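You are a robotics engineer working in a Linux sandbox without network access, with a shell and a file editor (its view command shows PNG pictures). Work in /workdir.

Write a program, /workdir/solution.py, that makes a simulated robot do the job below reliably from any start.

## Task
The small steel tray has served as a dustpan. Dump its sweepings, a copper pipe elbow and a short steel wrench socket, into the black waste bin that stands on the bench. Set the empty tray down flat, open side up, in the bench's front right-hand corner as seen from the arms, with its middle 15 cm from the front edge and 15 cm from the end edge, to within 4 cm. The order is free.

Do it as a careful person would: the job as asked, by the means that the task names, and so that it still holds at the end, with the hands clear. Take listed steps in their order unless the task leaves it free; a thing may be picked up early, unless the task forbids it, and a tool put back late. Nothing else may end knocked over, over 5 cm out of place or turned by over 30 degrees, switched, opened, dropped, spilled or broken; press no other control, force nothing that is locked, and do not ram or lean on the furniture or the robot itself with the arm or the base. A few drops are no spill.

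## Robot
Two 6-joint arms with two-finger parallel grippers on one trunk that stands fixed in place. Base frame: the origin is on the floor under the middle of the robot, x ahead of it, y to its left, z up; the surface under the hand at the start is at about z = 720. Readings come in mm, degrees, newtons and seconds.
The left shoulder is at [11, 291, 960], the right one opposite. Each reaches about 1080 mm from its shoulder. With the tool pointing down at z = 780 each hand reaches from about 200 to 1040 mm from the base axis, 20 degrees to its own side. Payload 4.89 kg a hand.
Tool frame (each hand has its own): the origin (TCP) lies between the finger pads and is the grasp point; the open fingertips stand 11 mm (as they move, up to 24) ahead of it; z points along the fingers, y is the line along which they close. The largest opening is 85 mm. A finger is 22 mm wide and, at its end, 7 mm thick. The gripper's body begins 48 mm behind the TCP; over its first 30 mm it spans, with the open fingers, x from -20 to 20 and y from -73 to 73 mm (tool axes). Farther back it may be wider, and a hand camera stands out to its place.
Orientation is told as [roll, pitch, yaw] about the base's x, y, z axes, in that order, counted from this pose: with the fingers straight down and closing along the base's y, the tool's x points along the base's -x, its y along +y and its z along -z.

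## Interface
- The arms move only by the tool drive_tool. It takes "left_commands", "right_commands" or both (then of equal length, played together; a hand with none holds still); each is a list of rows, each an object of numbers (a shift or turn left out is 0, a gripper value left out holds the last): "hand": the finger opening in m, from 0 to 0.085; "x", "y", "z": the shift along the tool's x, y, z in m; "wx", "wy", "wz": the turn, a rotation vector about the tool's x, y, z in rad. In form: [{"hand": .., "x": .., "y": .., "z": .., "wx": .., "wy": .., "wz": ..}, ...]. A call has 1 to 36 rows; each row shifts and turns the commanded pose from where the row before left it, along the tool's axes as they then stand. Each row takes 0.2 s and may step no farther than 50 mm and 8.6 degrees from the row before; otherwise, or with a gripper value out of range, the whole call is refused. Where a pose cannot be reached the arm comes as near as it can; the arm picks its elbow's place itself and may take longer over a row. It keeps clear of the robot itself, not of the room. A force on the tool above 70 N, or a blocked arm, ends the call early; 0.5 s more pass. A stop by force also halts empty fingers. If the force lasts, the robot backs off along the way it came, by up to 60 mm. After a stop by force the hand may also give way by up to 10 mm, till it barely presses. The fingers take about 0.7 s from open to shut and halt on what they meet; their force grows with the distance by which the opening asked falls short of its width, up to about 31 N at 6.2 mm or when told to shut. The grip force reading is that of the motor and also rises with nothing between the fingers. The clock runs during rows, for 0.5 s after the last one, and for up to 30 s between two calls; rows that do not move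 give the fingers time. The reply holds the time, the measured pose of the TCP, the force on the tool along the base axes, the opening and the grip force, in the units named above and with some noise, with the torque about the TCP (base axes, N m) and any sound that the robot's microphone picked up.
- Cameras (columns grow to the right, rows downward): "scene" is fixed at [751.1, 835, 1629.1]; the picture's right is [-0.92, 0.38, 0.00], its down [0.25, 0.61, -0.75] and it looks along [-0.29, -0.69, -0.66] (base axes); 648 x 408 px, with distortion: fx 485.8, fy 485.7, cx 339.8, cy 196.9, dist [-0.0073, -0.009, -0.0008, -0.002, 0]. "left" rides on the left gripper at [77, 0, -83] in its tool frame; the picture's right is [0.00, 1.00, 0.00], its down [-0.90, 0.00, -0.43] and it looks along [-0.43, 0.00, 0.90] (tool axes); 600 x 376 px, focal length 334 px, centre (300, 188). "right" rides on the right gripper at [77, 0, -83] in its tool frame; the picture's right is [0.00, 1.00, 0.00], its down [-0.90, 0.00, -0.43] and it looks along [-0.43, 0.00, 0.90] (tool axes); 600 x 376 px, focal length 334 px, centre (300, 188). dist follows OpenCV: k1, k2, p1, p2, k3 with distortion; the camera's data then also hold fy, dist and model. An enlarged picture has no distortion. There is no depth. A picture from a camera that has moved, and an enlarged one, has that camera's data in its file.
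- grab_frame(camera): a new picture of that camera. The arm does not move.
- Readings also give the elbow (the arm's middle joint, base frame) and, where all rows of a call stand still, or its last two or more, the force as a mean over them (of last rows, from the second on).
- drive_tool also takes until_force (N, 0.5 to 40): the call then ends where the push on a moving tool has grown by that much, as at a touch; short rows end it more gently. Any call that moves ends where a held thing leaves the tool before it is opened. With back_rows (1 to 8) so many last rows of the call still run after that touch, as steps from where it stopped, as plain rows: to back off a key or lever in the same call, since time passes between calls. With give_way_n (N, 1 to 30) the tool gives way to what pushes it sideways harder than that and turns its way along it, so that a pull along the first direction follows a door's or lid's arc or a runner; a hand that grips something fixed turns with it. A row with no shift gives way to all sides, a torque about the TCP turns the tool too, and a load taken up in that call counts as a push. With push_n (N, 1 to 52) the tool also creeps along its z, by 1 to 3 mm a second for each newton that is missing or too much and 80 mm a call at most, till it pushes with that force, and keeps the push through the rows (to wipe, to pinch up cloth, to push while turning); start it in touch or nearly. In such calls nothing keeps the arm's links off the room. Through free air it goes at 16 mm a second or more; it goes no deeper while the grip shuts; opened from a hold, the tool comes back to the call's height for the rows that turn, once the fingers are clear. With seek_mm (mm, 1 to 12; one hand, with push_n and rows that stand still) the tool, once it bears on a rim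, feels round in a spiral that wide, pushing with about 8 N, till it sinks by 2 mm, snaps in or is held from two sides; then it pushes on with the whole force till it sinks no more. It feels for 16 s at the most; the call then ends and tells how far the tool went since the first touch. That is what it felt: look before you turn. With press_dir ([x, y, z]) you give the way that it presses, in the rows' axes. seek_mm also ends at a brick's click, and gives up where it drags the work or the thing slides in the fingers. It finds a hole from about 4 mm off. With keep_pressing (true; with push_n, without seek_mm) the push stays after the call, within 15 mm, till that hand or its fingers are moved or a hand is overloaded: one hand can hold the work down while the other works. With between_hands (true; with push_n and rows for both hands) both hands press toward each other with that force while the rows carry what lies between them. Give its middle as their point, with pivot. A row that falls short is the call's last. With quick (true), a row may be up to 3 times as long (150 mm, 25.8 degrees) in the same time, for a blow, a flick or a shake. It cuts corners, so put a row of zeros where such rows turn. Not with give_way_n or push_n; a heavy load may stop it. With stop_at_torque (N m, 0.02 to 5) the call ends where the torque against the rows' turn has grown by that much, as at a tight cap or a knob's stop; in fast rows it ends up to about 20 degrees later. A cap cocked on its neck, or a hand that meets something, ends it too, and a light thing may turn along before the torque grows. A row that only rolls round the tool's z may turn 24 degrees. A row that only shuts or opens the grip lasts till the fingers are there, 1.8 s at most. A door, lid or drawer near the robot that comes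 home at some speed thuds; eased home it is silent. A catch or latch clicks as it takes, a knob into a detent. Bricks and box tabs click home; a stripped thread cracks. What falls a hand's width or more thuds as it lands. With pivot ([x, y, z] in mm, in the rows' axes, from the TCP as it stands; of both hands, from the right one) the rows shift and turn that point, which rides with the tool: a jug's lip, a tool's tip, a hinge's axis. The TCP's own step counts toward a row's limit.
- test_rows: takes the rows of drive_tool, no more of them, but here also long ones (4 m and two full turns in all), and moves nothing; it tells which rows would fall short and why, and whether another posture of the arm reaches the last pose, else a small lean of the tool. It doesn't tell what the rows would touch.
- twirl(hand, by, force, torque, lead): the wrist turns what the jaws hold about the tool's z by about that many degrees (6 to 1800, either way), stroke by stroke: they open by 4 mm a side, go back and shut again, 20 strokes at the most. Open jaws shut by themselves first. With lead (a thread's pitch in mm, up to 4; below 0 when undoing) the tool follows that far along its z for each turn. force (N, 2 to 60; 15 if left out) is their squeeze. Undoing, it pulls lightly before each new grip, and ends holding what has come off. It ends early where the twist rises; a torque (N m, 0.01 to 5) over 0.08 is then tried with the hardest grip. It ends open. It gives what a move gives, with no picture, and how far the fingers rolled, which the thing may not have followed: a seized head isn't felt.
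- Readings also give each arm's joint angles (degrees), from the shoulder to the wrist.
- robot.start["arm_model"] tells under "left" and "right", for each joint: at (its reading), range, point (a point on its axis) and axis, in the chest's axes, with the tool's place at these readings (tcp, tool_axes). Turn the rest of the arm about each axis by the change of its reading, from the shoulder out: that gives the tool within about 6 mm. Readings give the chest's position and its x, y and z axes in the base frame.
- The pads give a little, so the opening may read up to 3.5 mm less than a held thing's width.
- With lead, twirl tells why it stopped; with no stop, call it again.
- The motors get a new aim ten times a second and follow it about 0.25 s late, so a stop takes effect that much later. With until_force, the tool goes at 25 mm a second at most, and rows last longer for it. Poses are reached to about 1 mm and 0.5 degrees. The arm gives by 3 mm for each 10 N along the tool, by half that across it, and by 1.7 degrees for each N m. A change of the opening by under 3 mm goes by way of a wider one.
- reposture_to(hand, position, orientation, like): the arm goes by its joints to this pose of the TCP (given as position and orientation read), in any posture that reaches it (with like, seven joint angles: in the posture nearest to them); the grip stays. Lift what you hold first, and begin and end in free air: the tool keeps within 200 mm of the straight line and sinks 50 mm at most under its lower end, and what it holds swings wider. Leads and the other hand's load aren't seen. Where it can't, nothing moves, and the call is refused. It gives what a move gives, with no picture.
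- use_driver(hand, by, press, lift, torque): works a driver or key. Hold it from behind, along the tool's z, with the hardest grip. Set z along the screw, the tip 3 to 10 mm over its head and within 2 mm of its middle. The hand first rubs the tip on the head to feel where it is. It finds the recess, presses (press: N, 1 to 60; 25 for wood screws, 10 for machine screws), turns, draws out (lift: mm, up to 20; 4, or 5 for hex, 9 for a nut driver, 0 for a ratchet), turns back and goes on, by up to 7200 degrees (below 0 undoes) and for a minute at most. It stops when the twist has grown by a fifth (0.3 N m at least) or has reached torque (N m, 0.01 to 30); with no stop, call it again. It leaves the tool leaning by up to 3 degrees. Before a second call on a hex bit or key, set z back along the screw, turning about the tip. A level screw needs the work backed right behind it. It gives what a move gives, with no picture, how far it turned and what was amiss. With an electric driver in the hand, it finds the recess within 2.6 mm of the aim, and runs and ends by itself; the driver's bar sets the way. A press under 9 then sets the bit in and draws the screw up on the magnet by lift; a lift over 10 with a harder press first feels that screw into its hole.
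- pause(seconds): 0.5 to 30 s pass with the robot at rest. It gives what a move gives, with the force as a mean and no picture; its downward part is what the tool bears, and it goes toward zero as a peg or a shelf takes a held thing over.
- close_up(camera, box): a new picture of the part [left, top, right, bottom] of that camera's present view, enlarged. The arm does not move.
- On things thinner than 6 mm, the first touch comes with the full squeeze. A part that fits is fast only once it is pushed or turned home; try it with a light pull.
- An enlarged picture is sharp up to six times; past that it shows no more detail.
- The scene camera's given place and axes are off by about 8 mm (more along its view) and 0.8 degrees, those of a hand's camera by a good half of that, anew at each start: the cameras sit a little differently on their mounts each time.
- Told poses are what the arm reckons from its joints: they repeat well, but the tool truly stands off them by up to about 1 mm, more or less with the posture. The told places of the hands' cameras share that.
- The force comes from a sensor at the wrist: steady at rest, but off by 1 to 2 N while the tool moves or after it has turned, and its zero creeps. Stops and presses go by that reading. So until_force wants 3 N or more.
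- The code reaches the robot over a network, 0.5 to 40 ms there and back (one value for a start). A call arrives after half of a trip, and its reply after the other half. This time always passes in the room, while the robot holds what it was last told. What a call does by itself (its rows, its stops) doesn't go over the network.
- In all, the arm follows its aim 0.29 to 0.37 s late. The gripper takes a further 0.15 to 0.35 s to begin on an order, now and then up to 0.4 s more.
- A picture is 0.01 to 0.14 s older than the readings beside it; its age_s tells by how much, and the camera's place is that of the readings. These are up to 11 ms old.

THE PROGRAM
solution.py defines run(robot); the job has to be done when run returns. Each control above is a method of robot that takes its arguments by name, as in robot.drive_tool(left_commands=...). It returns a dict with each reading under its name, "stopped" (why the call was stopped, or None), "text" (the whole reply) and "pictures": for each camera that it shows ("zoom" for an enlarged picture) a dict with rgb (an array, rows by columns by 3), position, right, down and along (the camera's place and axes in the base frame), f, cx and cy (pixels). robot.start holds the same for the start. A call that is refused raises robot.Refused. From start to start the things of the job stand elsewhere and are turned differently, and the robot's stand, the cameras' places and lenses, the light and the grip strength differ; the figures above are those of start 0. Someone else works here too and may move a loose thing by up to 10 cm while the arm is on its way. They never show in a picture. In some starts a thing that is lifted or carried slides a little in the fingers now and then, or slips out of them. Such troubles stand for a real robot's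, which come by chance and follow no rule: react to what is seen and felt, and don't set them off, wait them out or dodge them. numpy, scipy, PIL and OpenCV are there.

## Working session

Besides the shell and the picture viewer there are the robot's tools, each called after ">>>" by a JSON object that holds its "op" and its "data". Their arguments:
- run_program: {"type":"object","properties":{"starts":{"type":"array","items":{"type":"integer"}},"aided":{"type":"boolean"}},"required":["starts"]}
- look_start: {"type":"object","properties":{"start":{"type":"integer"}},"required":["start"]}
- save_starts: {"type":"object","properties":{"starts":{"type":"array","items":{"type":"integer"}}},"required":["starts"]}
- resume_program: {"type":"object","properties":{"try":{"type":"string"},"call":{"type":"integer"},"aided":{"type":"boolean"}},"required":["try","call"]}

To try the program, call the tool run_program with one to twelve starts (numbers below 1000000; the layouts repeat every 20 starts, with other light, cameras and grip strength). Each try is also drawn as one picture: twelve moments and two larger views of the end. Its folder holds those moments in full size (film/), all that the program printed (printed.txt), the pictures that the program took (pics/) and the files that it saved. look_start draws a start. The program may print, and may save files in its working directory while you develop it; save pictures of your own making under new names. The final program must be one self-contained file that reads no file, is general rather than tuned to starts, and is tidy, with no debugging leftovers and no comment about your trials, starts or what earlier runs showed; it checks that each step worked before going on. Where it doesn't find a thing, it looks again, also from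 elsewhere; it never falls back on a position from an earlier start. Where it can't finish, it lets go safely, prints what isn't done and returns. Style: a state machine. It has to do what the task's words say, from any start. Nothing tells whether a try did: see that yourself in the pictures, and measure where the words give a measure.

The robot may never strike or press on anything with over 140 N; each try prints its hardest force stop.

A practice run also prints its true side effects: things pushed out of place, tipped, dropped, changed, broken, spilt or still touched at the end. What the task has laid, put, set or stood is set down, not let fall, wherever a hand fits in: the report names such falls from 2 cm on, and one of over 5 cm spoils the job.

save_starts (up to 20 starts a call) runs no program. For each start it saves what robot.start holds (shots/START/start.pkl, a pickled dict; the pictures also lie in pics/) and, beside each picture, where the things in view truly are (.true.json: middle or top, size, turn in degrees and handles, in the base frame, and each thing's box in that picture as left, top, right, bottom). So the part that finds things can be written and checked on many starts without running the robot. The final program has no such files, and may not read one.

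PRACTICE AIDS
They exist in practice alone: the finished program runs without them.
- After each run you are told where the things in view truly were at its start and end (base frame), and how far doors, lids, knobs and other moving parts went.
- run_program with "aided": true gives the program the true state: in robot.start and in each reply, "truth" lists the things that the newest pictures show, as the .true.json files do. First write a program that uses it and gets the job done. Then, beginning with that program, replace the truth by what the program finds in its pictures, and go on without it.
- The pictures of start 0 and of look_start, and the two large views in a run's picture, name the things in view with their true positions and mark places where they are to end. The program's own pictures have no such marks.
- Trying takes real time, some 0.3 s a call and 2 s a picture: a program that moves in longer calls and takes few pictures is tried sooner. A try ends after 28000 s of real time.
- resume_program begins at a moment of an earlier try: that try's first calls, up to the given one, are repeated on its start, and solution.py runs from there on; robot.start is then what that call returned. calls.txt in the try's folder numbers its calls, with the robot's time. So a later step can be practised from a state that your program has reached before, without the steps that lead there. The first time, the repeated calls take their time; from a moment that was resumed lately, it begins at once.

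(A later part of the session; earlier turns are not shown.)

```bash
cd /workdir; python3 -c "
import pickle,json,glob
for s in range(20):
    d=pickle.load(open(f'shots/{s}/start.pkl','rb'))
    print('==',s,d['left_position'],d['left_orientation'],d['right_position'],d['right_orientation'],d.get('chest position'), d['pictures']['scene']['position'])
    seen={}
    for c in ['scene','right','left']:
        t=json.load(open(f'shots/{s}/pics/000_{c}.true.json'))
        items = t if isinstance(t,list) else t.get('things',t)
        print('  ',c,json.dumps(items))
" | cut -c1-900 | head -60
```

```text
== 0 [350.5, 166.6, 1310.7] [0.0, 0.0, 0.0] [497.0, -258.7, 1213.7] [-0.1, 0.0, 0.0] [0.1, -0.1, 960.0] [ 751.1  835.  1629.1]
   scene [{"name": "copper elbow", "centre": [684.0, -70.0, 736.0], "size": [48.0, 48.0, 25.0], "yaw": -90.0, "tilt": 0, "foot_top_z": [724.0, 749.0], "box": [220, 223, 243, 240]}, {"name": "waste bin", "centre": [620.0, 411.0, 855.0], "size": [240.0, 240.0, 270.0], "yaw": -18.0, "tilt": 0, "foot_top_z": [720.0, 990.0], "box": [240, 253, 394, 415]}, {"name": "socket", "centre": [632.0, -70.0, 738.0], "size": [19.0, 18.0, 28.0], "yaw": -90.0, "tilt": 0, "foot_top_z": [724.0, 752.0], "box": [248, 219, 256, 231]}, {"name": "screw tray", "centre": [660.0, -70.0, 728.0], "size": [90.0, 110.0, 16.0], "yaw": -90.0, "tilt": 0, "foot_top_z": [720.0, 736.0], "box": [217, 213, 266, 249]}, {"name": "plank bench top", "top": [990.0, 90.0, 720.0], "size": [1210.0, 950.0], "yaw": -90.0}]
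   right [{"name": "copper elbow", "centre": [684.0, -70.0, 736.0], "size": [48.0, 48.0, 25.0], "yaw": -90.0, "tilt": 0, "foot_top_z": [724.0, 749.0], "box": [386, 175, 417, 202]}, {"name": "waste bin", "centre": [620.0, 411.0, 855.0], "size": [240.0, 240.0, 270.0], "yaw": -18.0, "tilt": 0, "foot_top_z": [720.0, 990.0]}, {"name": "socket", "centre": [632.0, -70.0, 738.0], "size": [19.0, 18.0, 28.0], "yaw": -90.0, "tilt": 0, "foot_top_z": [724.0, 752.0], "box": [397, 155, 412, 169]}, {"name": "screw tray", "centre": [660.0, -70.0, 728.0], "size": [90.0, 110.0, 16.0], "yaw": -90.0, "tilt": 0, "foot_top_z": [720.0, 736.0], "box": [374, 145, 430, 202]}, {"name": "plank bench top", "top": [990.0, 90.0, 720.0], "size": [1210.0, 950.0], "yaw": -90.0}]
   left [{"name": "copper elbow", "centre": [684.0, -70.0, 736.0], "size": [48.0, 48.0, 25.0], "yaw": -90.0, "tilt": 0, "foot_top_z": [724.0, 749.0], "box": [189, 211, 210, 232]}, {"name": "waste bin", "centre": [620.0, 411.0, 855.0], "size": [240.0, 240.0, 270.0], "yaw": -18.0, "tilt": 0, "foot_top_z": [720.0, 990.0], "box": [367, 152, 545, 330]}, {"name": "socket", "centre": [632.0, -70.0, 738.0], "size": [19.0, 18.0, 28.0], "yaw": -90.0, "tilt": 0, "foot_top_z": [724.0, 752.0], "box": [190, 194, 201, 207]}, {"name": "screw tray", "centre": [660.0, -70.0, 728.0], "size": [90.0, 110.0, 16.0], "yaw": -90.0, "tilt": 0, "foot_top_z": [720.0, 736.0], "box": [175, 187, 220, 232]}, {"name": "plank bench top", "top": [990.0, 90.0, 720.0], "size": [1210.0, 950.0], "yaw": -90.0}]
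== 1 [349.1, 168.9, 1302.4] [0.0, 0.0, 0.0] [488.5, -274.4, 1227.4] [0.0, 0.0, 0.0] [0.0, 0.0, 960.0] [1035.8 -391.5 1678.7]
   scene [{"name": "copper elbow", "centre": [734.0, -20.0, 736.0], "size": [48.0, 48.0, 25.0], "yaw": -90.0, "tilt": 0, "foot_top_z": [724.0, 749.0], "box": [373, 285, 388, 309]}, {"name": "waste bin", "centre": [684.0, 309.0, 855.0], "size": [240.0, 240.0, 270.0], "yaw": -113.0, "tilt": 0, "foot_top_z": [720.0, 990.0], "box": [414, 138, 511, 254]}, {"name": "socket", "centre": [682.0, -20.0, 738.0], "size": [19.0, 18.0, 28.0], "yaw": -90.0, "tilt": 0, "foot_top_z": [724.0, 752.0], "box": [366, 279, 372, 289]}, {"name": "screw tray", "centre": [710.0, -20.0, 728.0], "size": [90.0, 110.0, 16.0], "yaw": -90.0, "tilt": 0, "foot_top_z": [720.0, 736.0], "box": [352, 271, 399, 316]}, {"name": "plank bench top", "top": [1040.0, 140.0, 720.0], "size": [1210.0, 950.0], "yaw": -90.0}]
   right [{"name": "copper elbow", "centre": [734.0, -20.0, 736.0], "size": [48.0, 48.0, 25.0], "yaw": -90.0, "tilt": 0, "foot_top_z": [724.0, 749.0], "box": [417, 196, 447, 221]}, {"name": "waste bin", "centre": [684.0, 309.0, 855.0], "size": [240.0, 240.0, 270.0], "yaw": -113.0, "tilt": 0, "foot_top_z": [720.0, 990.0], "box": [550, 135, 600, 250]}, {"name": "socket", "centre": [682.0, -20.0, 738.0], "size": [19.0, 18.0, 28.0], "yaw": -90.0, "tilt": 0, "foot_top_z": [724.0, 752.0], "box": [428, 177, 443, 191]}, {"name": "screw tray", "centre": [710.0, -20.0, 728.0], "size": [90.0, 110.0, 16.0], "yaw": -90.0, "tilt": 0, "foot_top_z": [720.0, 736.0], "box": [405, 168, 461, 221]}, {"name": "plank bench top", "top": [1040.0, 140.0, 720.0], "size": [1210.0, 950.0], "yaw": -90.0}]
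   left [{"name": "copper elbow", "centre": [734.0, -20.0, 736.0], "size": [48.0, 48.0, 25.0], "yaw": -90.0, "tilt": 0, "foot_top_z": [724.0, 749.0], "box": [211, 238, 231, 259]}, {"name": "waste bin", "centre": [684.0, 309.0, 855.0], "size": [240.0, 240.0, 270.0], "yaw": -113.0, "tilt": 0, "foot_top_z": [720.0, 990.0], "box": [312, 188, 436, 366]}, {"name": "socket", "centre": [682.0, -20.0, 738.0], "size": [19.0, 18.0, 28.0], "yaw": -90.0, "tilt": 0, "foot_top_z": [724.0, 752.0], "box": [212, 223, 223, 236]}, {"name": "screw tray", "centre": [710.0, -20.0, 728.0], "size": [90.0, 110.0, 16.0], "yaw": -90.0, "tilt": 0, "foot_top_z": [720.0, 736.0], "box": [198, 216, 241, 258]}, {"name": "plank bench top", "top": [1040.0, 140.0, 720.0], "size": [1210.0, 950.0], "yaw": -90.0}]
== 2 [364.5, 133.0, 1296.7] [0.0, 0.1, 0.0] [343.6, -180.4, 1305.4] [0.0, 0.0, 0.1] [0.1, -0.1, 960.1] [ 218.8  738.8 1642.2]
   scene [{"name": "copper elbow", "centre": [734.0, -20.0, 736.0], "size": [48.0, 48.0, 25.0], "yaw": -90.0, "tilt": 0, "foot_top_z": [724.0, 749.0], "box": [345, 179, 363, 203]}, {"name": "waste bin", "centre": [700.0, 435.0, 855.0], "size": [240.0, 240.0, 270.0], "yaw": -94.0, "tilt": 0, "foot_top_z": [720.0, 990.0], "box": [122, 199, 285, 397]}, {"name": "socket", "centre": [682.0, -20.0, 738.0], "size": [19.0, 18.0, 28.0], "yaw": -90.0, "tilt": 0, "foot_top_z": [724.0, 752.0], "box": [368, 192, 376, 206]}, {"name": "screw tray", "centre": [710.0, -20.0, 728.0], "size": [90.0, 110.0, 16.0], "yaw": -90.0, "tilt": 0, "foot_top_z": [720.0, 736.0], "box": [333, 177, 390, 219]}, {"name": "plank bench top", "top": [1040.0, 140.0, 720.0], "size": [1210.0, 950.0], "yaw": -90.0}]
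   right [{"name": "copper elbow", "centre": [734.0, -20.0, 736.0], "size": [48.0, 48.0, 25.0], "yaw": -90.0, "tilt": 0, "foot_top_z": [724.0, 749.0], "box": [359, 237, 382, 258]}, {"name": "waste bin", "centre": [700.0, 435.0, 855.0], "size": [240.0, 240.0, 270.0], "yaw": -94.0, "tilt": 0, "foot_top_z": [720.0, 990.0], "box": [520, 192, 600, 340]}, {"name": "socket", "centre": [682.0, -20.0, 738.0], "size": [19.0, 18.0, 28.0], "yaw": -90.0, "tilt": 0, "foot_top_z": [724.0, 752.0], "box": [367, 221, 377, 234]}, {"name": "screw tray", "centre": [710.0, -20.0, 728.0], "size": [90.0, 110.0, 16.0], "yaw": -90.0, "tilt": 0, "foot_top_z": [720.0, 736.0], "box": [350, 214, 392, 257]}, {"name": "plank bench top", "top": [1040.0, 140.0, 720.0], "size": [1210.0, 950.0], "yaw": -90.0}]
   left [{"name": "copper elbow", "centre": [734.0, -20.0, 736.0], "size": [48.0, 48.0, 25.0], "yaw": -90.0, "tilt": 0, "foot_top_z": [724.0, 749.0], "box": [227, 232, 247, 253]}, {"name": "waste bin", "centre": [700.0, 435.0, 855.0], "size": [240.0, 240.0, 270.0], "yaw": -94.0, "tilt": 0, "foot_top_z": [720.0, 990.0], "box": [390, 188, 573, 364]}, {"name": "socket", "centre": [682.0, -20.0, 738.0], "size": [19.0, 18.0, 28.0], "yaw": -90.0, "tilt": 0, "foot_top_z": [724.0, 752.0], "box": [229, 216, 240, 230]}, {"name": "screw tray", "centre": [710.0, -20.0, 728.0], "size": [90.0, 110.0, 16.0], "yaw": -90.0, "tilt": 0, "foot_top_z": [720.0, 736.0], "box": [214, 209, 257, 252]}, {"name": "plank bench top", "top": [1040.0, 140.0, 720.0], "size": [1210.0, 950.0], "yaw": -90.0}]
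== 3 [411.0, 236.2, 1275.1] [0.0, -0.1, 0.0] [456.2, -129.7, 1206.3] [0.1, 0.0, -0.3] [0.0, 0.2, 959.9] [ 649.9 -643.7 1507.5]
   scene [{"name": "copper elbow", "centre": [684.0, 30.0, 736.0], "size": [48.0, 48.0, 25.0], "yaw": -90.0, "tilt": 0, "foot_top_z": [724.0, 749.0], "box": [379, 263, 397, 282]}, {"name": "waste bin", "centre": [633.0, 330.0, 855.0], "size": [240.0, 240.0, 270.0], "yaw": -155.0, "tilt": 0, "foot_top_z": [720.0, 990.0], "box": [345, 125, 424, 228]}, {"name": "socket", "centre": [632.0, 30.0, 738.0], "size": [19.0, 18.0, 28.0], "yaw": -90.0, "tilt": 0, "foot_top_z": [724.0, 752.0], "box": [366, 265, 373, 276]}, {"name": "screw tray", "centre": [660.0, 30.0, 728.0], "size": [90.0, 110.0, 16.0], "yaw": -90.0, "tilt": 0, "foot_top_z": [720.0, 736.0], "box": [359, 259, 399, 290]}, {"name": "plank bench top", "top": [990.0, 190.0, 720.0], "size": [1210.0, 950.0], "yaw": -90.0}]
   right [{"name": "copper elbow", "centre": [684.0, 30.0, 736.0], "size": [48.0, 48.0, 25.0], "yaw": -90.0, "tilt": 0, "foot_top_z": [724.0, 749.0], "box": [370, 197, 399, 223]}, {"name": "waste bin", "centre": [633.0, 330.0, 855.0], "size": [240.0, 240.0, 270.0], "yaw": -155.0, "tilt": 0, "foot_top_z": [720.0, 990.0], "box": [490, 131, 600, 334]}, {"name": "socket", "centre": [632.0, 30.0, 738.0], "size": [19.0, 18.0, 28.0], "yaw": -90.0, "tilt": 0, "foot_top_z": [724.0, 752.0], "box": [380, 178, 394, 193]}, {"name": "screw tray", "centre": [660.0, 30.0, 728.0], "size": [90.0, 110.0, 16.0], "yaw": -90.0, "tilt": 0, "foot_top_z": [720.0, 736.0], "box": [358, 169, 412, 223]}, {"name": "plank bench top", "top": [990.0, 190.0, 720.0], "size": [1210.0, 950.0], "yaw": -90.0}]
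   left [{"name": "copper elbow", "centre": [684.0, 30.0, 736.0], "size": [48.0, 48.0, 25.0], "yaw": -90.0, "tilt": 0, "foot_top_z": [724.0, 749.0], "box": [191, 198, 213, 221]}, {"name": "waste bin", "centre": [633.0, 330.0, 855.0], "size": [240.0, 240.0, 270.0], "yaw": -155.0, "tilt": 0, "foot_top_z": [720.0, 990.0], "box": [279, 139, 452, 328]}, {"name": "socket", "centre": [632.0, 30.0, 738.0], "size": [19.0, 18.0, 28.0], "yaw": -90.0, "tilt": 0, "foot_top_z": [724.0, 752.0], "box": [192, 180, 204, 194]}, {"name": "screw tray", "centre": [660.0, 30.0, 728.0], "size": [90.0, 110.0, 16.0], "yaw": -90.0, "tilt": 0, "foot_top_z": [720.0, 736.0], "box": [175, 172, 224, 220]}, {"name": "plank bench top", "top": [990.0, 190.0, 720.0], "size": [1210.0, 950.0], "yaw": -90.0}]
== 4 [438.8, 179.5, 1238.0] [0.0, 0.0, 0.0] [431.4, -197.1, 1269.2] [0.0, 0.1, -0.1] [0.0, 0.0, 960.3] [1093.1 -467.1 1618.9]
   scene [{"name": "copper elbow", "centre": [684.0, -70.0, 736.0], "size": [48.0, 48.0, 25.0], "yaw": -90.0, "tilt": 0, "foot_top_z": [724.0, 749.0], "box": [346, 295, 361, 319]}, {"name": "waste bin", "centre": [619.0, 389.0, 855.0], "size": [240.0, 240.0, 270.0], "yaw": 21.0, "tilt": 0, "foot_top_z": [720.0, 990.0], "box": [415, 132, 505, 243]}, {"name": "socket", "centre": [632.0, -70.0, 738.0], "size": [19.0, 18.0, 28.0], "yaw": -90.0, "tilt": 0, "foot_top_z": [724.0, 752.0], "box": [338, 288, 345, 299]}, {"name": "screw tray", "centre": [660.0, -70.0, 728.0], "size": [90.0, 110.0, 16.0], "yaw": -90.0, "tilt": 0, "foot_top_z": [720.0, 736.0], "box": [324, 280, 373, 325]}, {"name": "plank bench top", "top": [990.0, 90.0, 720.0], "size": [1210.0, 950.0], "yaw": -90.0}]
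   right [{"name": "copper elbow", "centre": [684.0, -70.0, 736.0], "size": [48.0, 48.0, 25.0], "yaw": -90.0, "tilt": 0, "foot_top_z": [724.0, 749.0], "box": [350, 189, 376, 213]}, {"name": "waste bin", "centre": [619.0, 389.0, 855.0], "size": [240.0, 240.0, 270.0], "yaw": 21.0, "tilt": 0, "foot_top_z": [720.0, 990.0], "box": [539, 122, 600, 246]}, {"name": "socket", "centre": [632.0, -70.0, 738.0], "size": [19.0, 18.0, 28.0], "yaw": -90.0, "tilt": 0, "foot_top_z": [724.0, 752.0], "box": [359, 170, 371, 184]}, {"name": "screw tray", "centre": [660.0, -70.0, 728.0], "size": [90.0, 110.0, 16.0], "yaw": -90.0, "tilt": 0, "foot_top_z": [720.0, 736.0], "box": [340, 162, 388, 213]}, {"name": "plank bench top", "top": [990.0, 90.0, 720.0], "size": [1210.0, 950.0], "yaw": -90.0}]
   left [{"name": "copper elbow", "centre": [684.0, -70.0, 736.0], "size": [48.0, 48.0, 25.0], "yaw": -90.0, "tilt": 0, "foot_top_z": [724.0, 749.0], "box": [161, 199, 186, 224]}, {"name": "waste bin", "centre": [619.0, 389.0, 855.0], "size": [240.0, 240.0, 270.0], "yaw": 21.0, "tilt": 0, "foot_top_z": [720.0, 990.0], "box": [355, 129, 572, 334]}, {"name": "socket", "centre": [632.0, -70.0, 738.0], "size": [19.0, 18.0, 28.0], "yaw": -90.0, "tilt": 0, "foot_top_z": [724.0, 752.0], "box": [161, 180, 176, 195]}, {"name": "screw tray", "centre": [660.0, -70.0, 728.0], "size": [90.0, 110.0, 16.0], "yaw": -90.0, "tilt": 0, "foot_top_z": [720.0, 736.0], "box": [144, 172, 199, 224]}, {"name": "plank bench top", "top": [990.0, 90.0, 720.0], "size": [1210.0, 950.0], "yaw": -90.0}]
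== 5 [489.5, 273.0, 1243.3] [0.0, 0.0, 0.0] [442.4, -169.1, 1258.4] [0.0, 0.0, 0.0] [-0.1, 0.1, 960.1] [1356.    51.5 1515. ]
   scene [{"name": "copper elbow", "centre": [734.0, 30.0, 736.0], "size": [48.0, 48.0, 25.0], "yaw": -90.0, "tilt": 0, "foot_top_z": [724.0, 749.0], "box": [308, 333, 333, 357]}, {"name": "waste bin", "centre": [716.0, 313.0, 855.0], "size": [240.0, 240.0, 270.0], "yaw": 5.0, "tilt": 0, "foot_top_z": [720.0, 990.0], "box": [412, 198, 562, 386]}, {"name": "socket", "centre": [682.0, 30.0, 738.0], "size": [19.0, 18.0, 28.0], "yaw": -90.0, "tilt": 0, "foot_top_z": [724.0, 752.0], "box": [317, 316, 326, 332]}, {"name": "screw tray", "centre": [710.0, 30.0, 728.0], "size": [90.0, 110.0, 16.0], "yaw": -90.0, "tilt": 0, "foot_top_z": [720.0, 736.0], "box": [297, 314, 344, 363]}, {"name": "plank bench top", "top": [1040.0, 190.0, 720.0], "size": [1210.0, 950.0], "yaw": -90.0}]
   right [{"name": "copper elbow", "centre": [734.0, 30.0, 736.0], "size": [48.0, 48.0, 25.0], "yaw": -90.0, "tilt": 0, "foot_top_z": [724.0, 749.0], "box": [381, 208, 408, 232]}, {"name": "waste bin", "centre": [716.0, 313.0, 855.0], "size": [240.0, 240.0, 270.0], "yaw": 5.0, "tilt": 0, "foot_top_z": [720.0, 990.0], "box": [479, 165, 600, 360]}, {"name": "socket", "centre": [682.0, 30.0, 738.0], "size": [19.0, 18.0, 28.0], "yaw": -90.0, "tilt": 0, "foot_top_z": [724.0, 752.0], "box": [391, 190, 403, 204]}, {"name": "screw tray", "centre": [710.0, 30.0, 728.0], "size": [90.0, 110.0, 16.0], "yaw": -90.0, "tilt": 0, "foot_top_z": [720.0, 736.0], "box": [370, 182, 420, 231]}, {"name": "plank bench top", "top": [1040.0, 190.0, 720.0], "size": [1210.0, 950.0], "yaw": -90.0}]
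   left [{"name": "copper elbow", "centre": [734.0, 30.0, 736.0], "size": [48.0, 48.0, 25.0], "yaw": -90.0, "tilt": 0, "foot_top_z": [724.0, 749.0], "box": [166, 189, 191, 214]}, {"name": "waste bin", "centre": [716.0, 313.0, 855.0], "size": [240.0, 240.0, 270.0], "yaw": 5.0, "tilt": 0, "foot_top_z": [720.0, 990.0], "box": [238, 142, 428, 347]}, {"name": "socket", "centre": [682.0, 30.0, 738.0], "size": [19.0, 18.0, 28.0], "yaw": -90.0, "tilt": 0, "foot_top_z": [724.0, 752.0], "box": [166, 170, 181, 185]}, {"name": "screw tray", "centre": [710.0, 30.0, 728.0], "size": [90.0, 110.0, 16.0], "yaw": -90.0, "tilt": 0, "foot_top_z": [720.0, 736.0], "box": [149, 161, 204, 214]}, {"name": "plank bench top", "top": [1040.0, 190.0, 720.0], "size": [1210.0, 950.0], "yaw": -90.0}]
== 6 [494.1, 264.5, 1213.9] [0.0, 0.0, 0.0] [522.1, -203.7, 1211.4] [0.0, 0.0, 0.0] [0.1, 0.0, 960.1] [1225.4  335.2 1672.8]
   scene [{"name": "copper elbow", "centre": [684.0, -20.0, 736.0], "size": [48.0, 48.0, 25.0], "yaw": -90.0, "tilt": 0, "foot_top_z": [724.0, 749.0], "box": [231, 326, 265, 350]}, {"name": "waste bin", "centre": [628.0, 385.0, 855.0], "size": [240.0, 240.0, 270.0], "yaw": 147.0, "tilt": 0, "foot_top_z": [720.0, 990.0], "box": [409, 225, 570, 412]}, {"name": "socket", "centre": [632.0, -20.0, 738.0], "size": [19.0, 18.0, 28.0], "yaw": -90.0, "tilt": 0, "foot_top_z": [724.0, 752.0], "box": [254, 307, 264, 323]}, {"name": "screw tray", "centre": [660.0, -20.0, 728.0], "size": [90.0, 110.0, 16.0], "yaw": -90.0, "tilt": 0, "foot_top_z": [720.0, 736.0], "box": [222, 302, 283, 360]}, {"name": "plank bench top", "top": [990.0, 140.0, 720.0], "size": [1210.0, 950.0], "yaw": -90.0}]
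< truncated lines 27-38 >
...lt": 0, "foot_top_z": [724.0, 752.0], "box": [321, 313, 330, 327]}, {"name": "screw tray", "centre": [710.0, 30.0, 728.0], "size": [90.0, 110.0, 16.0], "yaw": -90.0, "tilt": 0, "foot_top_z": [720.0, 736.0], "box": [300, 307, 347, 363]}, {"name": "plank bench top", "top": [1040.0, 190.0, 720.0], "size": [1210.0, 950.0], "yaw": -90.0}]
   right [{"name": "copper elbow", "centre": [734.0, 30.0, 736.0], "size": [48.0, 48.0, 25.0], "yaw": -90.0, "tilt": 0, "foot_top_z": [724.0, 749.0], "box": [423, 189, 455, 215]}, {"name": "waste bin", "centre": [671.0, 309.0, 855.0], "size": [240.0, 240.0, 270.0], "yaw": -92.0, "tilt": 0, "foot_top_z": [720.0, 990.0], "box": [534, 118, 600, 255]}, {"name": "socket", "centre": [682.0, 30.0, 738.0], "size": [19.0, 18.0, 28.0], "yaw": -90.0, "tilt": 0, "foot_top_z": [724.0, 752.0], "box": [436, 170, 452, 184]}, {"name": "screw tray", "centre": [710.0, 30.0, 728.0], "size": [90.0, 110.0, 16.0], "yaw": -90.0, "tilt": 0, "foot_top_z": [720.0, 736.0], "box": [412, 161, 469, 215]}, {"name": "plank bench top", "top": [1040.0, 190.0, 720.0], "size": [1210.0, 950.0], "yaw": -90.0}]
   left [{"name": "copper elbow", "centre": [734.0, 30.0, 736.0], "size": [48.0, 48.0, 25.0], "yaw": -90.0, "tilt": 0, "foot_top_z": [724.0, 749.0], "box": [207, 215, 229, 238]}, {"name": "waste bin", "centre": [671.0, 309.0, 855.0], "size": [240.0, 240.0, 270.0], "yaw": -92.0, "tilt": 0, "foot_top_z": [720.0, 990.0], "box": [283, 154, 445, 342]}, {"name": "socket", "centre": [682.0, 30.0, 738.0], "size": [19.0, 18.0, 28.0], "yaw": -90.0, "tilt": 0, "foot_top_z": [724.0, 752.0], "box": [209, 198, 220, 212]}, {"name": "screw tray", "centre": [710.0, 30.0, 728.0], "size": [90.0, 110.0, 16.0], "yaw": -90.0, "tilt": 0, "foot_top_z": [720.0, 736.0],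 "box": [193, 191, 239, 237]}, {"name": "plank bench top", "top": [1040.0, 190.0, 720.0], "size": [1210.0, 950.0], "yaw": -90.0}]
== 10 [446.3, 160.7, 1240.3] [-0.1, 0.0, 0.0] [529.5, -301.1, 1216.8] [0.0, 0.0, 0.0] [-0.3, -0.1, 960.0] [ 158.   642.4 1442.5]
   scene [{"name": "copper elbow", "centre": [734.0, -70.0, 736.0], "size": [48.0, 48.0, 25.0], "yaw": -90.0, "tilt": 0, "foot_top_z": [724.0, 749.0], "box": [305, 270, 317, 294]}, {"name": "waste bin", "centre": [654.0, 220.0, 855.0], "size": [240.0, 240.0, 270.0], "yaw": 176.0, "tilt": 0, "foot_top_z": [720.0, 990.0], "box": [140, 222, 307, 412]}, {"name": "socket", "centre": [682.0, -70.0, 738.0], "size": [19.0, 18.0, 28.0], "yaw": -90.0, "tilt": 0, "foot_top_z": [724.0, 752.0], "box": [322, 281, 330, 296]}, {"name": "screw tray", "centre": [710.0, -70.0, 728.0], "size": [90.0, 110.0, 16.0], "yaw": -90.0, "tilt": 0, "foot_top_z": [720.0, 736.0], "box": [305, 268, 346, 309]}, {"name": "plank bench top", "top": [1040.0, 90.0, 720.0], "size": [1210.0, 950.0], "yaw": -90.0}]
   right [{"name": "copper elbow", "centre": [734.0, -70.0, 736.0], "size": [48.0, 48.0, 25.0], "yaw": -90.0, "tilt": 0, "foot_top_z": [724.0, 749.0], "box": [406, 180, 437, 207]}, {"name": "waste bin", "centre": [654.0, 220.0, 855.0], "size": [240.0, 240.0, 270.0], "yaw": 176.0, "tilt": 0, "foot_top_z": [720.0, 990.0], "box": [528, 94, 600, 238]}, {"name": "socket", "centre": [682.0, -70.0, 738.0], "size": [19.0, 18.0, 28.0], "yaw": -90.0, "tilt": 0, "foot_top_z": [724.0, 752.0], "box": [418, 160, 433, 175]}, {"name": "screw tray", "centre": [710.0, -70.0, 728.0], "size": [90.0, 110.0, 16.0], "yaw": -90.0, "tilt": 0, "foot_top_z": [720.0, 736.0], "box": [394, 151, 451, 207]}, {"name": "plank bench top", "top": [1040.0, 90.0, 720.0], "size": [1210.0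, 950.0], "yaw": -90.0}]
   left [{"name": "copper elbow", "centre": [734.0, -70.0, 736.0], "size": [48.0, 48.0, 25.0], "yaw": -90.0, "tilt": 0, "foot_top_z": [724.0, 749.0], "box": [176, 214, 201, 239]}, {"name": "waste bin", "centre": [654.0, 220.0, 855.0], "size": [240.0, 240.0, 270.0], "yaw": 176.0, "tilt": 0, "foot_top_z": [720.0, 990.0], "box": [251, 139, 442, 346]}, {"name": "socket", "centre": [682.0, -70.0, 738.0], "size": [19.0, 18.0, 28.0], "yaw": -90.0, "tilt": 0, "foot_top_z": [724.0, 752.0], "box": [177, 196, 191, 211]}, {"name": "screw tray", "centre": [710.0, -70.0, 728.0], "size": [90.0, 110.0, 16.0], "yaw": -90.0, "tilt": 0, "foot_top_z": [720.0, 736.0], "box": [160, 188, 212, 238]}, {"name": "plank bench top", "top": [1040.0, 90.0, 720.0], "size": [1210.0, 950.0], "yaw": -90.0}]
== 11 [397.1, 259.4, 1301.8] [0.0, 0.0, 0.0] [373.6, -105.1, 1294.3] [0.0, 0.0, 0.0] [-0.1, 0.1, 960.1] [ 801.5  175.1 1946.3]
   scene [{"name": "copper elbow", "centre": [684.0, 30.0, 736.0], "size": [48.0, 48.0, 25.0], "yaw": -90.0, "tilt": 0, "foot_top_z": [724.0, 749.0], "box": [252, 316, 273, 340]}, {"name": "waste bin", "centre": [620.0, 527.0, 855.0], "size": [240.0, 240.0, 270.0], "yaw": 92.0, "tilt": 0, "foot_top_z": [720.0, 990.0], "box": [431, 191, 573, 321]}, {"name": "socket", "centre": [632.0, 30.0, 738.0], "size": [19.0, 18.0, 28.0], "yaw": -90.0, "tilt": 0, "foot_top_z": [724.0, 752.0], "box": [256, 300, 265, 309]}, {"name": "screw tray", "centre": [660.0, 30.0, 728.0], "size": [90.0, 110.0, 16.0], "yaw": -90.0, "tilt": 0, "foot_top_z": [720.0, 736.0], "box": [241, 291, 283, 344]}, {"name": "plank bench top", "top": [990.0, 190.0, 720.0], "size": [1210.0, 950.0], "yaw": -90.0}]
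   right [{"name": "copper elbow", "centre": [684.0, 30.0, 736.0], "size": [48.0, 48.0, 25.0], "yaw": -90.0, "tilt": 0, "foot_top_z": [724.0, 749.0], "box": [348, 208, 372, 230]}, {"name": "waste bin", "centre": [620.0, 527.0, 855.0], "size": [240.0, 240.0, 270.0], "yaw": 92.0, "tilt": 0, "foot_top_z": [720.0, 990.0], "box": [541, 146, 600, 267]}, {"name": "socket", "centre": [632.0, 30.0, 738.0], "size": [19.0, 18.0, 28.0], "yaw": -90.0, "tilt": 0, "foot_top_z": [724.0, 752.0], "box": [356, 191, 367, 205]}, {"name": "screw tray", "centre": [660.0, 30.0, 728.0], "size": [90.0, 110.0, 16.0], "yaw": -90.0, "tilt": 0, "foot_top_z": [720.0, 736.0], "box": [338, 184, 383, 230]}, {"name": "plank bench top", "top": [990.0, 190.0, 720.0], "size": [1210.0, 950.0], "yaw": -90.0}]
   left [{"name": "copper elbow", "centre": [684.0, 30.0, 736.0], "size": [48.0, 48.0, 25.0], "yaw": -90.0, "tilt": 0, "foot_top_z": [724.0, 749.0], "box": [187, 199, 209, 221]}, {"name": "waste bin", "centre": [620.0, 527.0, 855.0], "size": [240.0, 240.0, 270.0], "yaw": 92.0, "tilt": 0, "foot_top_z": [720.0, 990.0], "box": [376, 137, 565, 309]}, {"name": "socket", "centre": [632.0, 30.0, 738.0], "size": [19.0, 18.0, 28.0], "yaw": -90.0, "tilt": 0, "foot_top_z": [724.0, 752.0], "box": [188, 182, 199, 195]}, {"name": "screw tray", "centre": [660.0, 30.0, 728.0], "size": [90.0, 110.0, 16.0], "yaw": -90.0, "tilt": 0, "foot_top_z": [720.0, 736.0], "box": [172, 175, 219, 221]}, {"name": "plank bench top", "top": [990.0, 190.0, 720.0], "size": [1210.0, 950.0], "yaw": -90.0}]
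== 12 [415.1, 229.1, 1278.1] [0.0, 0.0, 0.0] [453.7, -139.2, 1212.9] [0.0, -0.1, 0.0] [-0.1, -0.0, 959.9] [ 151.   651.8 1519.5]
   scene [{"name": "copper elbow", "centre": [734.0, 30.0, 736.0], "size": [48.0, 48.0, 25.0], "yaw": -90.0, "tilt": 0, "foot_top_z": [724.0, 749.0], "box": [298, 247, 318, 273]}, {"name": "waste bin", "centre": [656.0, 320.0, 855.0], "size": [240.0, 240.0, 270.0], "yaw": -88.0, "tilt": 0, "foot_top_z": [720.0, 990.0], "box": [118, 209, 293, 413]}, {"name": "socket", "centre": [682.0, 30.0, 738.0], "size": [19.0, 18.0, 28.0], "yaw": -90.0, "tilt": 0, "foot_top_z": [724.0, 752.0], "box": [321, 262, 331, 277]}, {"name": "screw tray", "centre": [710.0, 30.0, 728.0], "size": [90.0, 110.0, 16.0], "yaw": -90.0, "tilt": 0, "foot_top_z": [720.0, 736.0], "box": [290, 244, 347, 291]}, {"name": "plank bench top", "top": [1040.0, 190.0, 720.0], "size": [1210.0, 950.0], "yaw": -90.0}]
   right [{"name": "copper elbow", "centre": [734.0, 30.0, 736.0], "size": [48.0, 48.0, 25.0], "yaw": -90.0, "tilt": 0, "foot_top_z": [724.0, 749.0], "box": [373, 216, 401, 241]}, {"name": "waste bin", "centre": [656.0, 320.0, 855.0], "size": [240.0, 240.0, 270.0], "yaw": -88.0, "tilt": 0, "foot_top_z": [720.0, 990.0], "box": [487, 139, 600, 343]}, {"name": "socket", "centre": [682.0, 30.0, 738.0], "size": [19.0, 18.0, 28.0], "yaw": -90.0, "tilt": 0, "foot_top_z": [724.0, 752.0], "box": [383, 197, 396, 212]}, {"name": "screw tray", "centre": [710.0, 30.0, 728.0], "size": [90.0, 110.0, 16.0], "yaw": -90.0, "tilt": 0, "foot_top_z": [720.0, 736.0], "box": [362, 189, 413, 240]}, {"name": "plank bench top", "top": [1040.0, 190.0, 720.0], "size": [1210.0, 950.0], "yaw": -90.0}]
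   left [{"name": "copper elbow", "centre": [734.0, 30.0, 736.0], "size": [48.0, 48.0, 25.0], "yaw": -90.0, "tilt": 0, "foot_top_z": [724.0, 749.0], "box": [202, 220, 224, 242]}, {"name": "waste bin", "centre": [656.0, 320.0, 855.0], "size": [240.0, 240.0, 270.0], "yaw": -88.0, "tilt": 0, "foot_top_z": [720.0, 990.0], "box": [282, 152, 454, 341]}, {"name": "socket", "centre": [682.0, 30.0, 738.0], "size": [19.0, 18.0, 28.0], "yaw": -90.0, "tilt": 0, "foot_top_z": [724.0, 752.0], "box": [203, 203, 215, 217]}, {"name": "screw tray", "centre": [710.0, 30.0, 728.0], "size": [90.0, 110.0, 16.0], "yaw": -90.0, "tilt": 0, "foot_top_z": [720.0, 736.0], "box": [188, 196, 234, 241]}, {"name": "plank bench top", "top": [1040.0, 190.0, 720.0], "size": [1210.0, 950.0], "yaw": -90.0}]
== 13 [364.6, 132.9, 1261.7] [0.0, 0.0, 0.0] [495.4, -261.7, 1222.8] [0.0, 0.1, 0.0] [-0.2, 0.0, 960.0] [1284.  -544.1 1872.5]
   scene [{"name": "copper elbow", "centre": [684.0, -20.0, 736.0], "size": [48.0, 48.0, 25.0], "yaw": -90.0, "tilt": 0, "foot_top_z": [724.0, 749.0], "box": [351, 302, 367, 327]}, {"name": "waste bin", "centre": [633.0, 400.0, 855.0], "size": [240.0, 240.0, 270.0], "yaw": -7.0, "tilt": 0, "foot_top_z": [720.0, 990.0], "box": [426, 138, 522, 260]}, {"name": "socket", "centre": [632.0, -20.0, 738.0], "size": [19.0, 18.0, 28.0], "yaw": -90.0, "tilt": 0, "foot_top_z": [724.0, 752.0], "box": [343, 295, 351, 307]}, {"name": "screw tray", "centre": [660.0, -20.0, 728.0], "size": [90.0, 110.0, 16.0], "yaw": -90.0, "tilt": 0, "foot_top_z": [720.0, 736.0], "box": [329, 288, 379, 333]}, {"name": "plank bench top", "top": [990.0, 140.0, 720.0], "size": [1210.0, 950.0], "yaw": -90.0}]
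   right [{"name": "copper elbow", "centre": [684.0, -20.0, 736.0], "size": [48.0, 48.0, 25.0], "yaw": -90.0, "tilt": 0, "foot_top_z": [724.0, 749.0], "box": [415, 171, 446, 198]}, {"name": "waste bin", "centre": [633.0, 400.0, 855.0], "size": [240.0, 240.0, 270.0], "yaw": -7.0, "tilt": 0, "foot_top_z": [720.0, 990.0]}, {"name": "socket", "centre": [632.0, -20.0, 738.0], "size": [19.0, 18.0, 28.0], "yaw": -90.0, "tilt": 0, "foot_top_z": [724.0, 752.0], "box": [427, 151, 443, 165]}, {"name": "screw tray", "centre": [660.0, -20.0, 728.0], "size": [90.0, 110.0, 16.0], "yaw": -90.0, "tilt": 0, "foot_top_z": [720.0, 736.0], "box": [403, 141, 461, 198]}, {"name": "plank bench top", "top": [990.0, 140.0, 720.0], "size": [1210.0, 950.0], "yaw": -90.0}]
   left [{"name": "copper elbow", "centre": [684.0, -20.0, 736.0], "size": [48.0, 48.0, 25.0], "yaw": -90.0, "tilt": 0, "foot_top_z": [724.0, 749.0], "box": [221, 223, 243, 246]}, {"name": "waste bin", "centre": [633.0, 400.0, 855.0], "size": [240.0, 240.0, 270.0], "yaw": -7.0, "tilt": 0, "foot_top_z": [720.0, 990.0], "box": [380, 167, 580, 357]}, {"name": "socket", "centre": [632.0, -20.0, 738.0], "size": [19.0, 18.0, 28.0], "yaw": -90.0, "tilt": 0, "foot_top_z": [724.0, 752.0], "box": [224, 207, 235, 220]}, {"name": "screw tray", "centre": [660.0, -20.0, 728.0], "size": [90.0, 110.0, 16.0], "yaw": -90.0, "tilt": 0, "foot_top_z": [720.0, 736.0], "box": [207, 199, 253, 245]}, {"name": "plank bench top", "top": [990.0, 140.0, 720.0], "size": [1210.0, 950.0], "yaw": -90.0}]
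== 14 [413.3, 233.3, 1278.4] [0.0, 0.0, 0.0] [359.7, -144.4, 1308.2] [0.2, 0.1, 0.0] [0.0, -0.0, 960.0] [1284.3   76.3 1621.3]
   scene [{"name": "copper elbow", "centre": [634.0, -20.0, 736.0], "size": [48.0, 48.0, 25.0], "yaw": -90.0, "tilt": 0, "foot_top_z": [724.0, 749.0], "box": [265, 335, 290, 360]}, {"name": "waste bin", "centre": [563.0, 507.0, 855.0], "size": [240.0, 240.0, 270.0], "yaw": 77.0, "tilt": 0, "foot_top_z": [720.0, 990.0], "box": [470, 185, 611, 350]}, {"name": "socket", "centre": [582.0, -20.0, 738.0], "size": [19.0, 18.0, 28.0], "yaw": -90.0, "tilt": 0, "foot_top_z": [724.0, 752.0], "box": [275, 318, 284, 333]}, {"name": "screw tray", "centre": [610.0, -20.0, 728.0], "size": [90.0, 110.0, 16.0], "yaw": -90.0, "tilt": 0, "foot_top_z": [720.0, 736.0], "box": [255, 317, 301, 365]}, {"name": "plank bench top", "top": [940.0, 140.0, 720.0], "size": [1210.0, 950.0], "yaw": -90.0}]
   right [{"name": "copper elbow", "centre": [634.0, -20.0, 736.0], "size": [48.0, 48.0, 25.0], "yaw": -90.0, "tilt": 0, "foot_top_z": [724.0, 749.0], "box": [344, 196, 367, 218]}, {"name": "waste bin", "centre": [563.0, 507.0, 855.0], "size": [240.0, 240.0, 270.0], "yaw": 77.0, "tilt": 0, "foot_top_z": [720.0, 990.0], "box": [550, 134, 600, 241]}, {"name": "socket", "centre": [582.0, -20.0, 738.0], "size": [19.0, 18.0, 28.0], "yaw": -90.0, "tilt": 0, "foot_top_z": [724.0, 752.0], "box": [352, 179, 362, 192]}, {"name": "screw tray", "centre": [610.0, -20.0, 728.0], "size": [90.0, 110.0, 16.0], "yaw": -90.0, "tilt": 0, "foot_top_z": [720.0, 736.0], "box": [334, 172, 378, 218]}, {"name": "plank bench top", "top": [940.0, 140.0, 720.0], "size": [1210.0, 950.0], "yaw": -90.0}]
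   left [{"name": "copper elbow", "centre": [634.0, -20.0, 736.0], "size": [48.0, 48.0, 25.0], "yaw": -90.0, "tilt": 0, "foot_top_z": [724.0, 749.0], "box": [163, 180, 187, 204]}, {"name": "waste bin", "centre": [563.0, 507.0, 855.0], "size": [240.0, 240.0, 270.0], "yaw": 77.0, "tilt": 0, "foot_top_z": [720.0, 990.0], "box": [381, 107, 598, 294]}, {"name": "socket", "centre": [582.0, -20.0, 738.0], "size": [19.0, 18.0, 28.0], "yaw": -90.0, "tilt": 0, "foot_top_z": [724.0, 752.0], "box": [163, 161, 177, 175]}, {"name": "screw tray", "centre": [610.0, -20.0, 728.0], "size": [90.0, 110.0, 16.0], "yaw": -90.0, "tilt": 0, "foot_top_z": [720.0, 736.0], "box": [147, 153, 199, 204]}, {"name": "plank bench top", "top": [940.0, 140.0, 720.0], "size": [1210.0, 950.0], "yaw": -90.0}]
```

```bash
cd /workdir; mkdir -p dev; cat > dev/common.py <<'E'
import pickle,json,numpy as np,cv2
def load(s):
    d=pickle.load(open(f'/workdir/shots/{s}/start.pkl','rb'))
    T={}
    for c in ['scene','right','left']:
        for t in json.load(open(f'/workdir/shots/{s}/pics/000_{c}.true.json'))['things']: T[t['name']]=t
    return d,T
def sheet(ims,cols,path,scale=1):
    h=max(i.shape[0] for i in ims);w=max(i.shape[1] for i in ims)
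    rows=-(-len(ims)//cols)
    S=np.zeros((rows*h,cols*w,3),np.uint8)
    for k,i in enumerate(ims):
        if i.ndim==2:i=np.dstack([i]*3)
        S[k//cols*h:k//cols*h+i.shape[0],k%cols*w:k%cols*w+i.shape[1]]=i
    if scale!=1:S=cv2.resize(S,None,fx=scale,fy=scale,interpolation=cv2.INTER_AREA)
    cv2.imwrite(path,S[...,::-1])
E
cd dev; python3 -c "
from common import *
for s in range(20):
    d,T=load(s)
    b=[v for k,v in T.items() if 'top' in v][0]
    print(s,T['screw tray']['centre'],T['screw tray']['yaw'],T['screw tray']['size'],T['waste bin']['centre'],T['waste bin']['size'],b['name'],b['top'],b['size'],b['yaw'],len(T))
for c in ['scene','right','left']:
    sheet([load(s)[0]['pictures'][c]['rgb'] for s in range(20)],4,f'all_{c}.png',0.8)
"
```

```text
0 [660.0, -70.0, 728.0] -90.0 [90.0, 110.0, 16.0] [620.0, 411.0, 855.0] [240.0, 240.0, 270.0] plank bench top [990.0, 90.0, 720.0] [1210.0, 950.0] -90.0 5
1 [710.0, -20.0, 728.0] -90.0 [90.0, 110.0, 16.0] [684.0, 309.0, 855.0] [240.0, 240.0, 270.0] plank bench top [1040.0, 140.0, 720.0] [1210.0, 950.0] -90.0 5
2 [710.0, -20.0, 728.0] -90.0 [90.0, 110.0, 16.0] [700.0, 435.0, 855.0] [240.0, 240.0, 270.0] plank bench top [1040.0, 140.0, 720.0] [1210.0, 950.0] -90.0 5
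3 [660.0, 30.0, 728.0] -90.0 [90.0, 110.0, 16.0] [633.0, 330.0, 855.0] [240.0, 240.0, 270.0] plank bench top [990.0, 190.0, 720.0] [1210.0, 950.0] -90.0 5
4 [660.0, -70.0, 728.0] -90.0 [90.0, 110.0, 16.0] [619.0, 389.0, 855.0] [240.0, 240.0, 270.0] plank bench top [990.0, 90.0, 720.0] [1210.0, 950.0] -90.0 5
5 [710.0, 30.0, 728.0] -90.0 [90.0, 110.0, 16.0] [716.0, 313.0, 855.0] [240.0, 240.0, 270.0] plank bench top [1040.0, 190.0, 720.0] [1210.0, 950.0] -90.0 5
6 [660.0, -20.0, 728.0] -90.0 [90.0, 110.0, 16.0] [628.0, 385.0, 855.0] [240.0, 240.0, 270.0] plank bench top [990.0, 140.0, 720.0] [1210.0, 950.0] -90.0 5
7 [610.0, 30.0, 728.0] -90.0 [90.0, 110.0, 16.0] [565.0, 373.0, 855.0] [240.0, 240.0, 270.0] plank bench top [940.0, 190.0, 720.0] [1210.0, 950.0] -90.0 5
8 [610.0, -20.0, 728.0] -90.0 [90.0, 110.0, 16.0] [581.0, 288.0, 855.0] [240.0, 240.0, 270.0] plank bench top [940.0, 140.0, 720.0] [1210.0, 950.0] -90.0 5
9 [710.0, 30.0, 728.0] -90.0 [90.0, 110.0, 16.0] [671.0, 309.0, 855.0] [240.0, 240.0, 270.0] plank bench top [1040.0, 190.0, 720.0] [1210.0, 950.0] -90.0 5
10 [710.0, -70.0, 728.0] -90.0 [90.0, 110.0, 16.0] [654.0, 220.0, 855.0] [240.0, 240.0, 270.0] plank bench top [1040.0, 90.0, 720.0] [1210.0, 950.0] -90.0 5
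11 [660.0, 30.0, 728.0] -90.0 [90.0, 110.0, 16.0] [620.0, 527.0, 855.0] [240.0, 240.0, 270.0] plank bench top [990.0, 190.0, 720.0] [1210.0, 950.0] -90.0 5
12 [710.0, 30.0, 728.0] -90.0 [90.0, 110.0, 16.0] [656.0, 320.0, 855.0] [240.0, 240.0, 270.0] plank bench top [1040.0, 190.0, 720.0] [1210.0, 950.0] -90.0 5
13 [660.0, -20.0, 728.0] -90.0 [90.0, 110.0, 16.0] [633.0, 400.0, 855.0] [240.0, 240.0, 270.0] plank bench top [990.0, 140.0, 720.0] [1210.0, 950.0] -90.0 5
14 [610.0, -20.0, 728.0] -90.0 [90.0, 110.0, 16.0] [563.0, 507.0, 855.0] [240.0, 240.0, 270.0] plank bench top [940.0, 140.0, 720.0] [1210.0, 950.0] -90.0 5
15 [660.0, 30.0, 728.0] -90.0 [90.0, 110.0, 16.0] [623.0, 344.0, 855.0] [240.0, 240.0, 270.0] plank bench top [990.0, 190.0, 720.0] [1210.0, 950.0] -90.0 5
16 [610.0, -20.0, 728.0] -90.0 [90.0, 110.0, 16.0] [582.0, 229.0, 855.0] [240.0, 240.0, 270.0] plank bench top [940.0, 140.0, 720.0] [1210.0, 950.0] -90.0 5
17 [610.0, 30.0, 728.0] -90.0 [90.0, 110.0, 16.0] [607.0, 227.0, 855.0] [240.0, 240.0, 270.0] plank bench top [940.0, 190.0, 720.0] [1210.0, 950.0] -90.0 5
18 [710.0, -70.0, 728.0] -90.0 [90.0, 110.0, 16.0] [655.0, 320.0, 855.0] [240.0, 240.0, 270.0] plank bench top [1040.0, 90.0, 720.0] [1210.0, 950.0] -90.0 5
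19 [660.0, -70.0, 728.0] -90.0 [90.0, 110.0, 16.0] [651.0, 180.0, 855.0] [240.0, 240.0, 270.0] plank bench top [990.0, 90.0, 720.0] [1210.0, 950.0] -90.0 5
```

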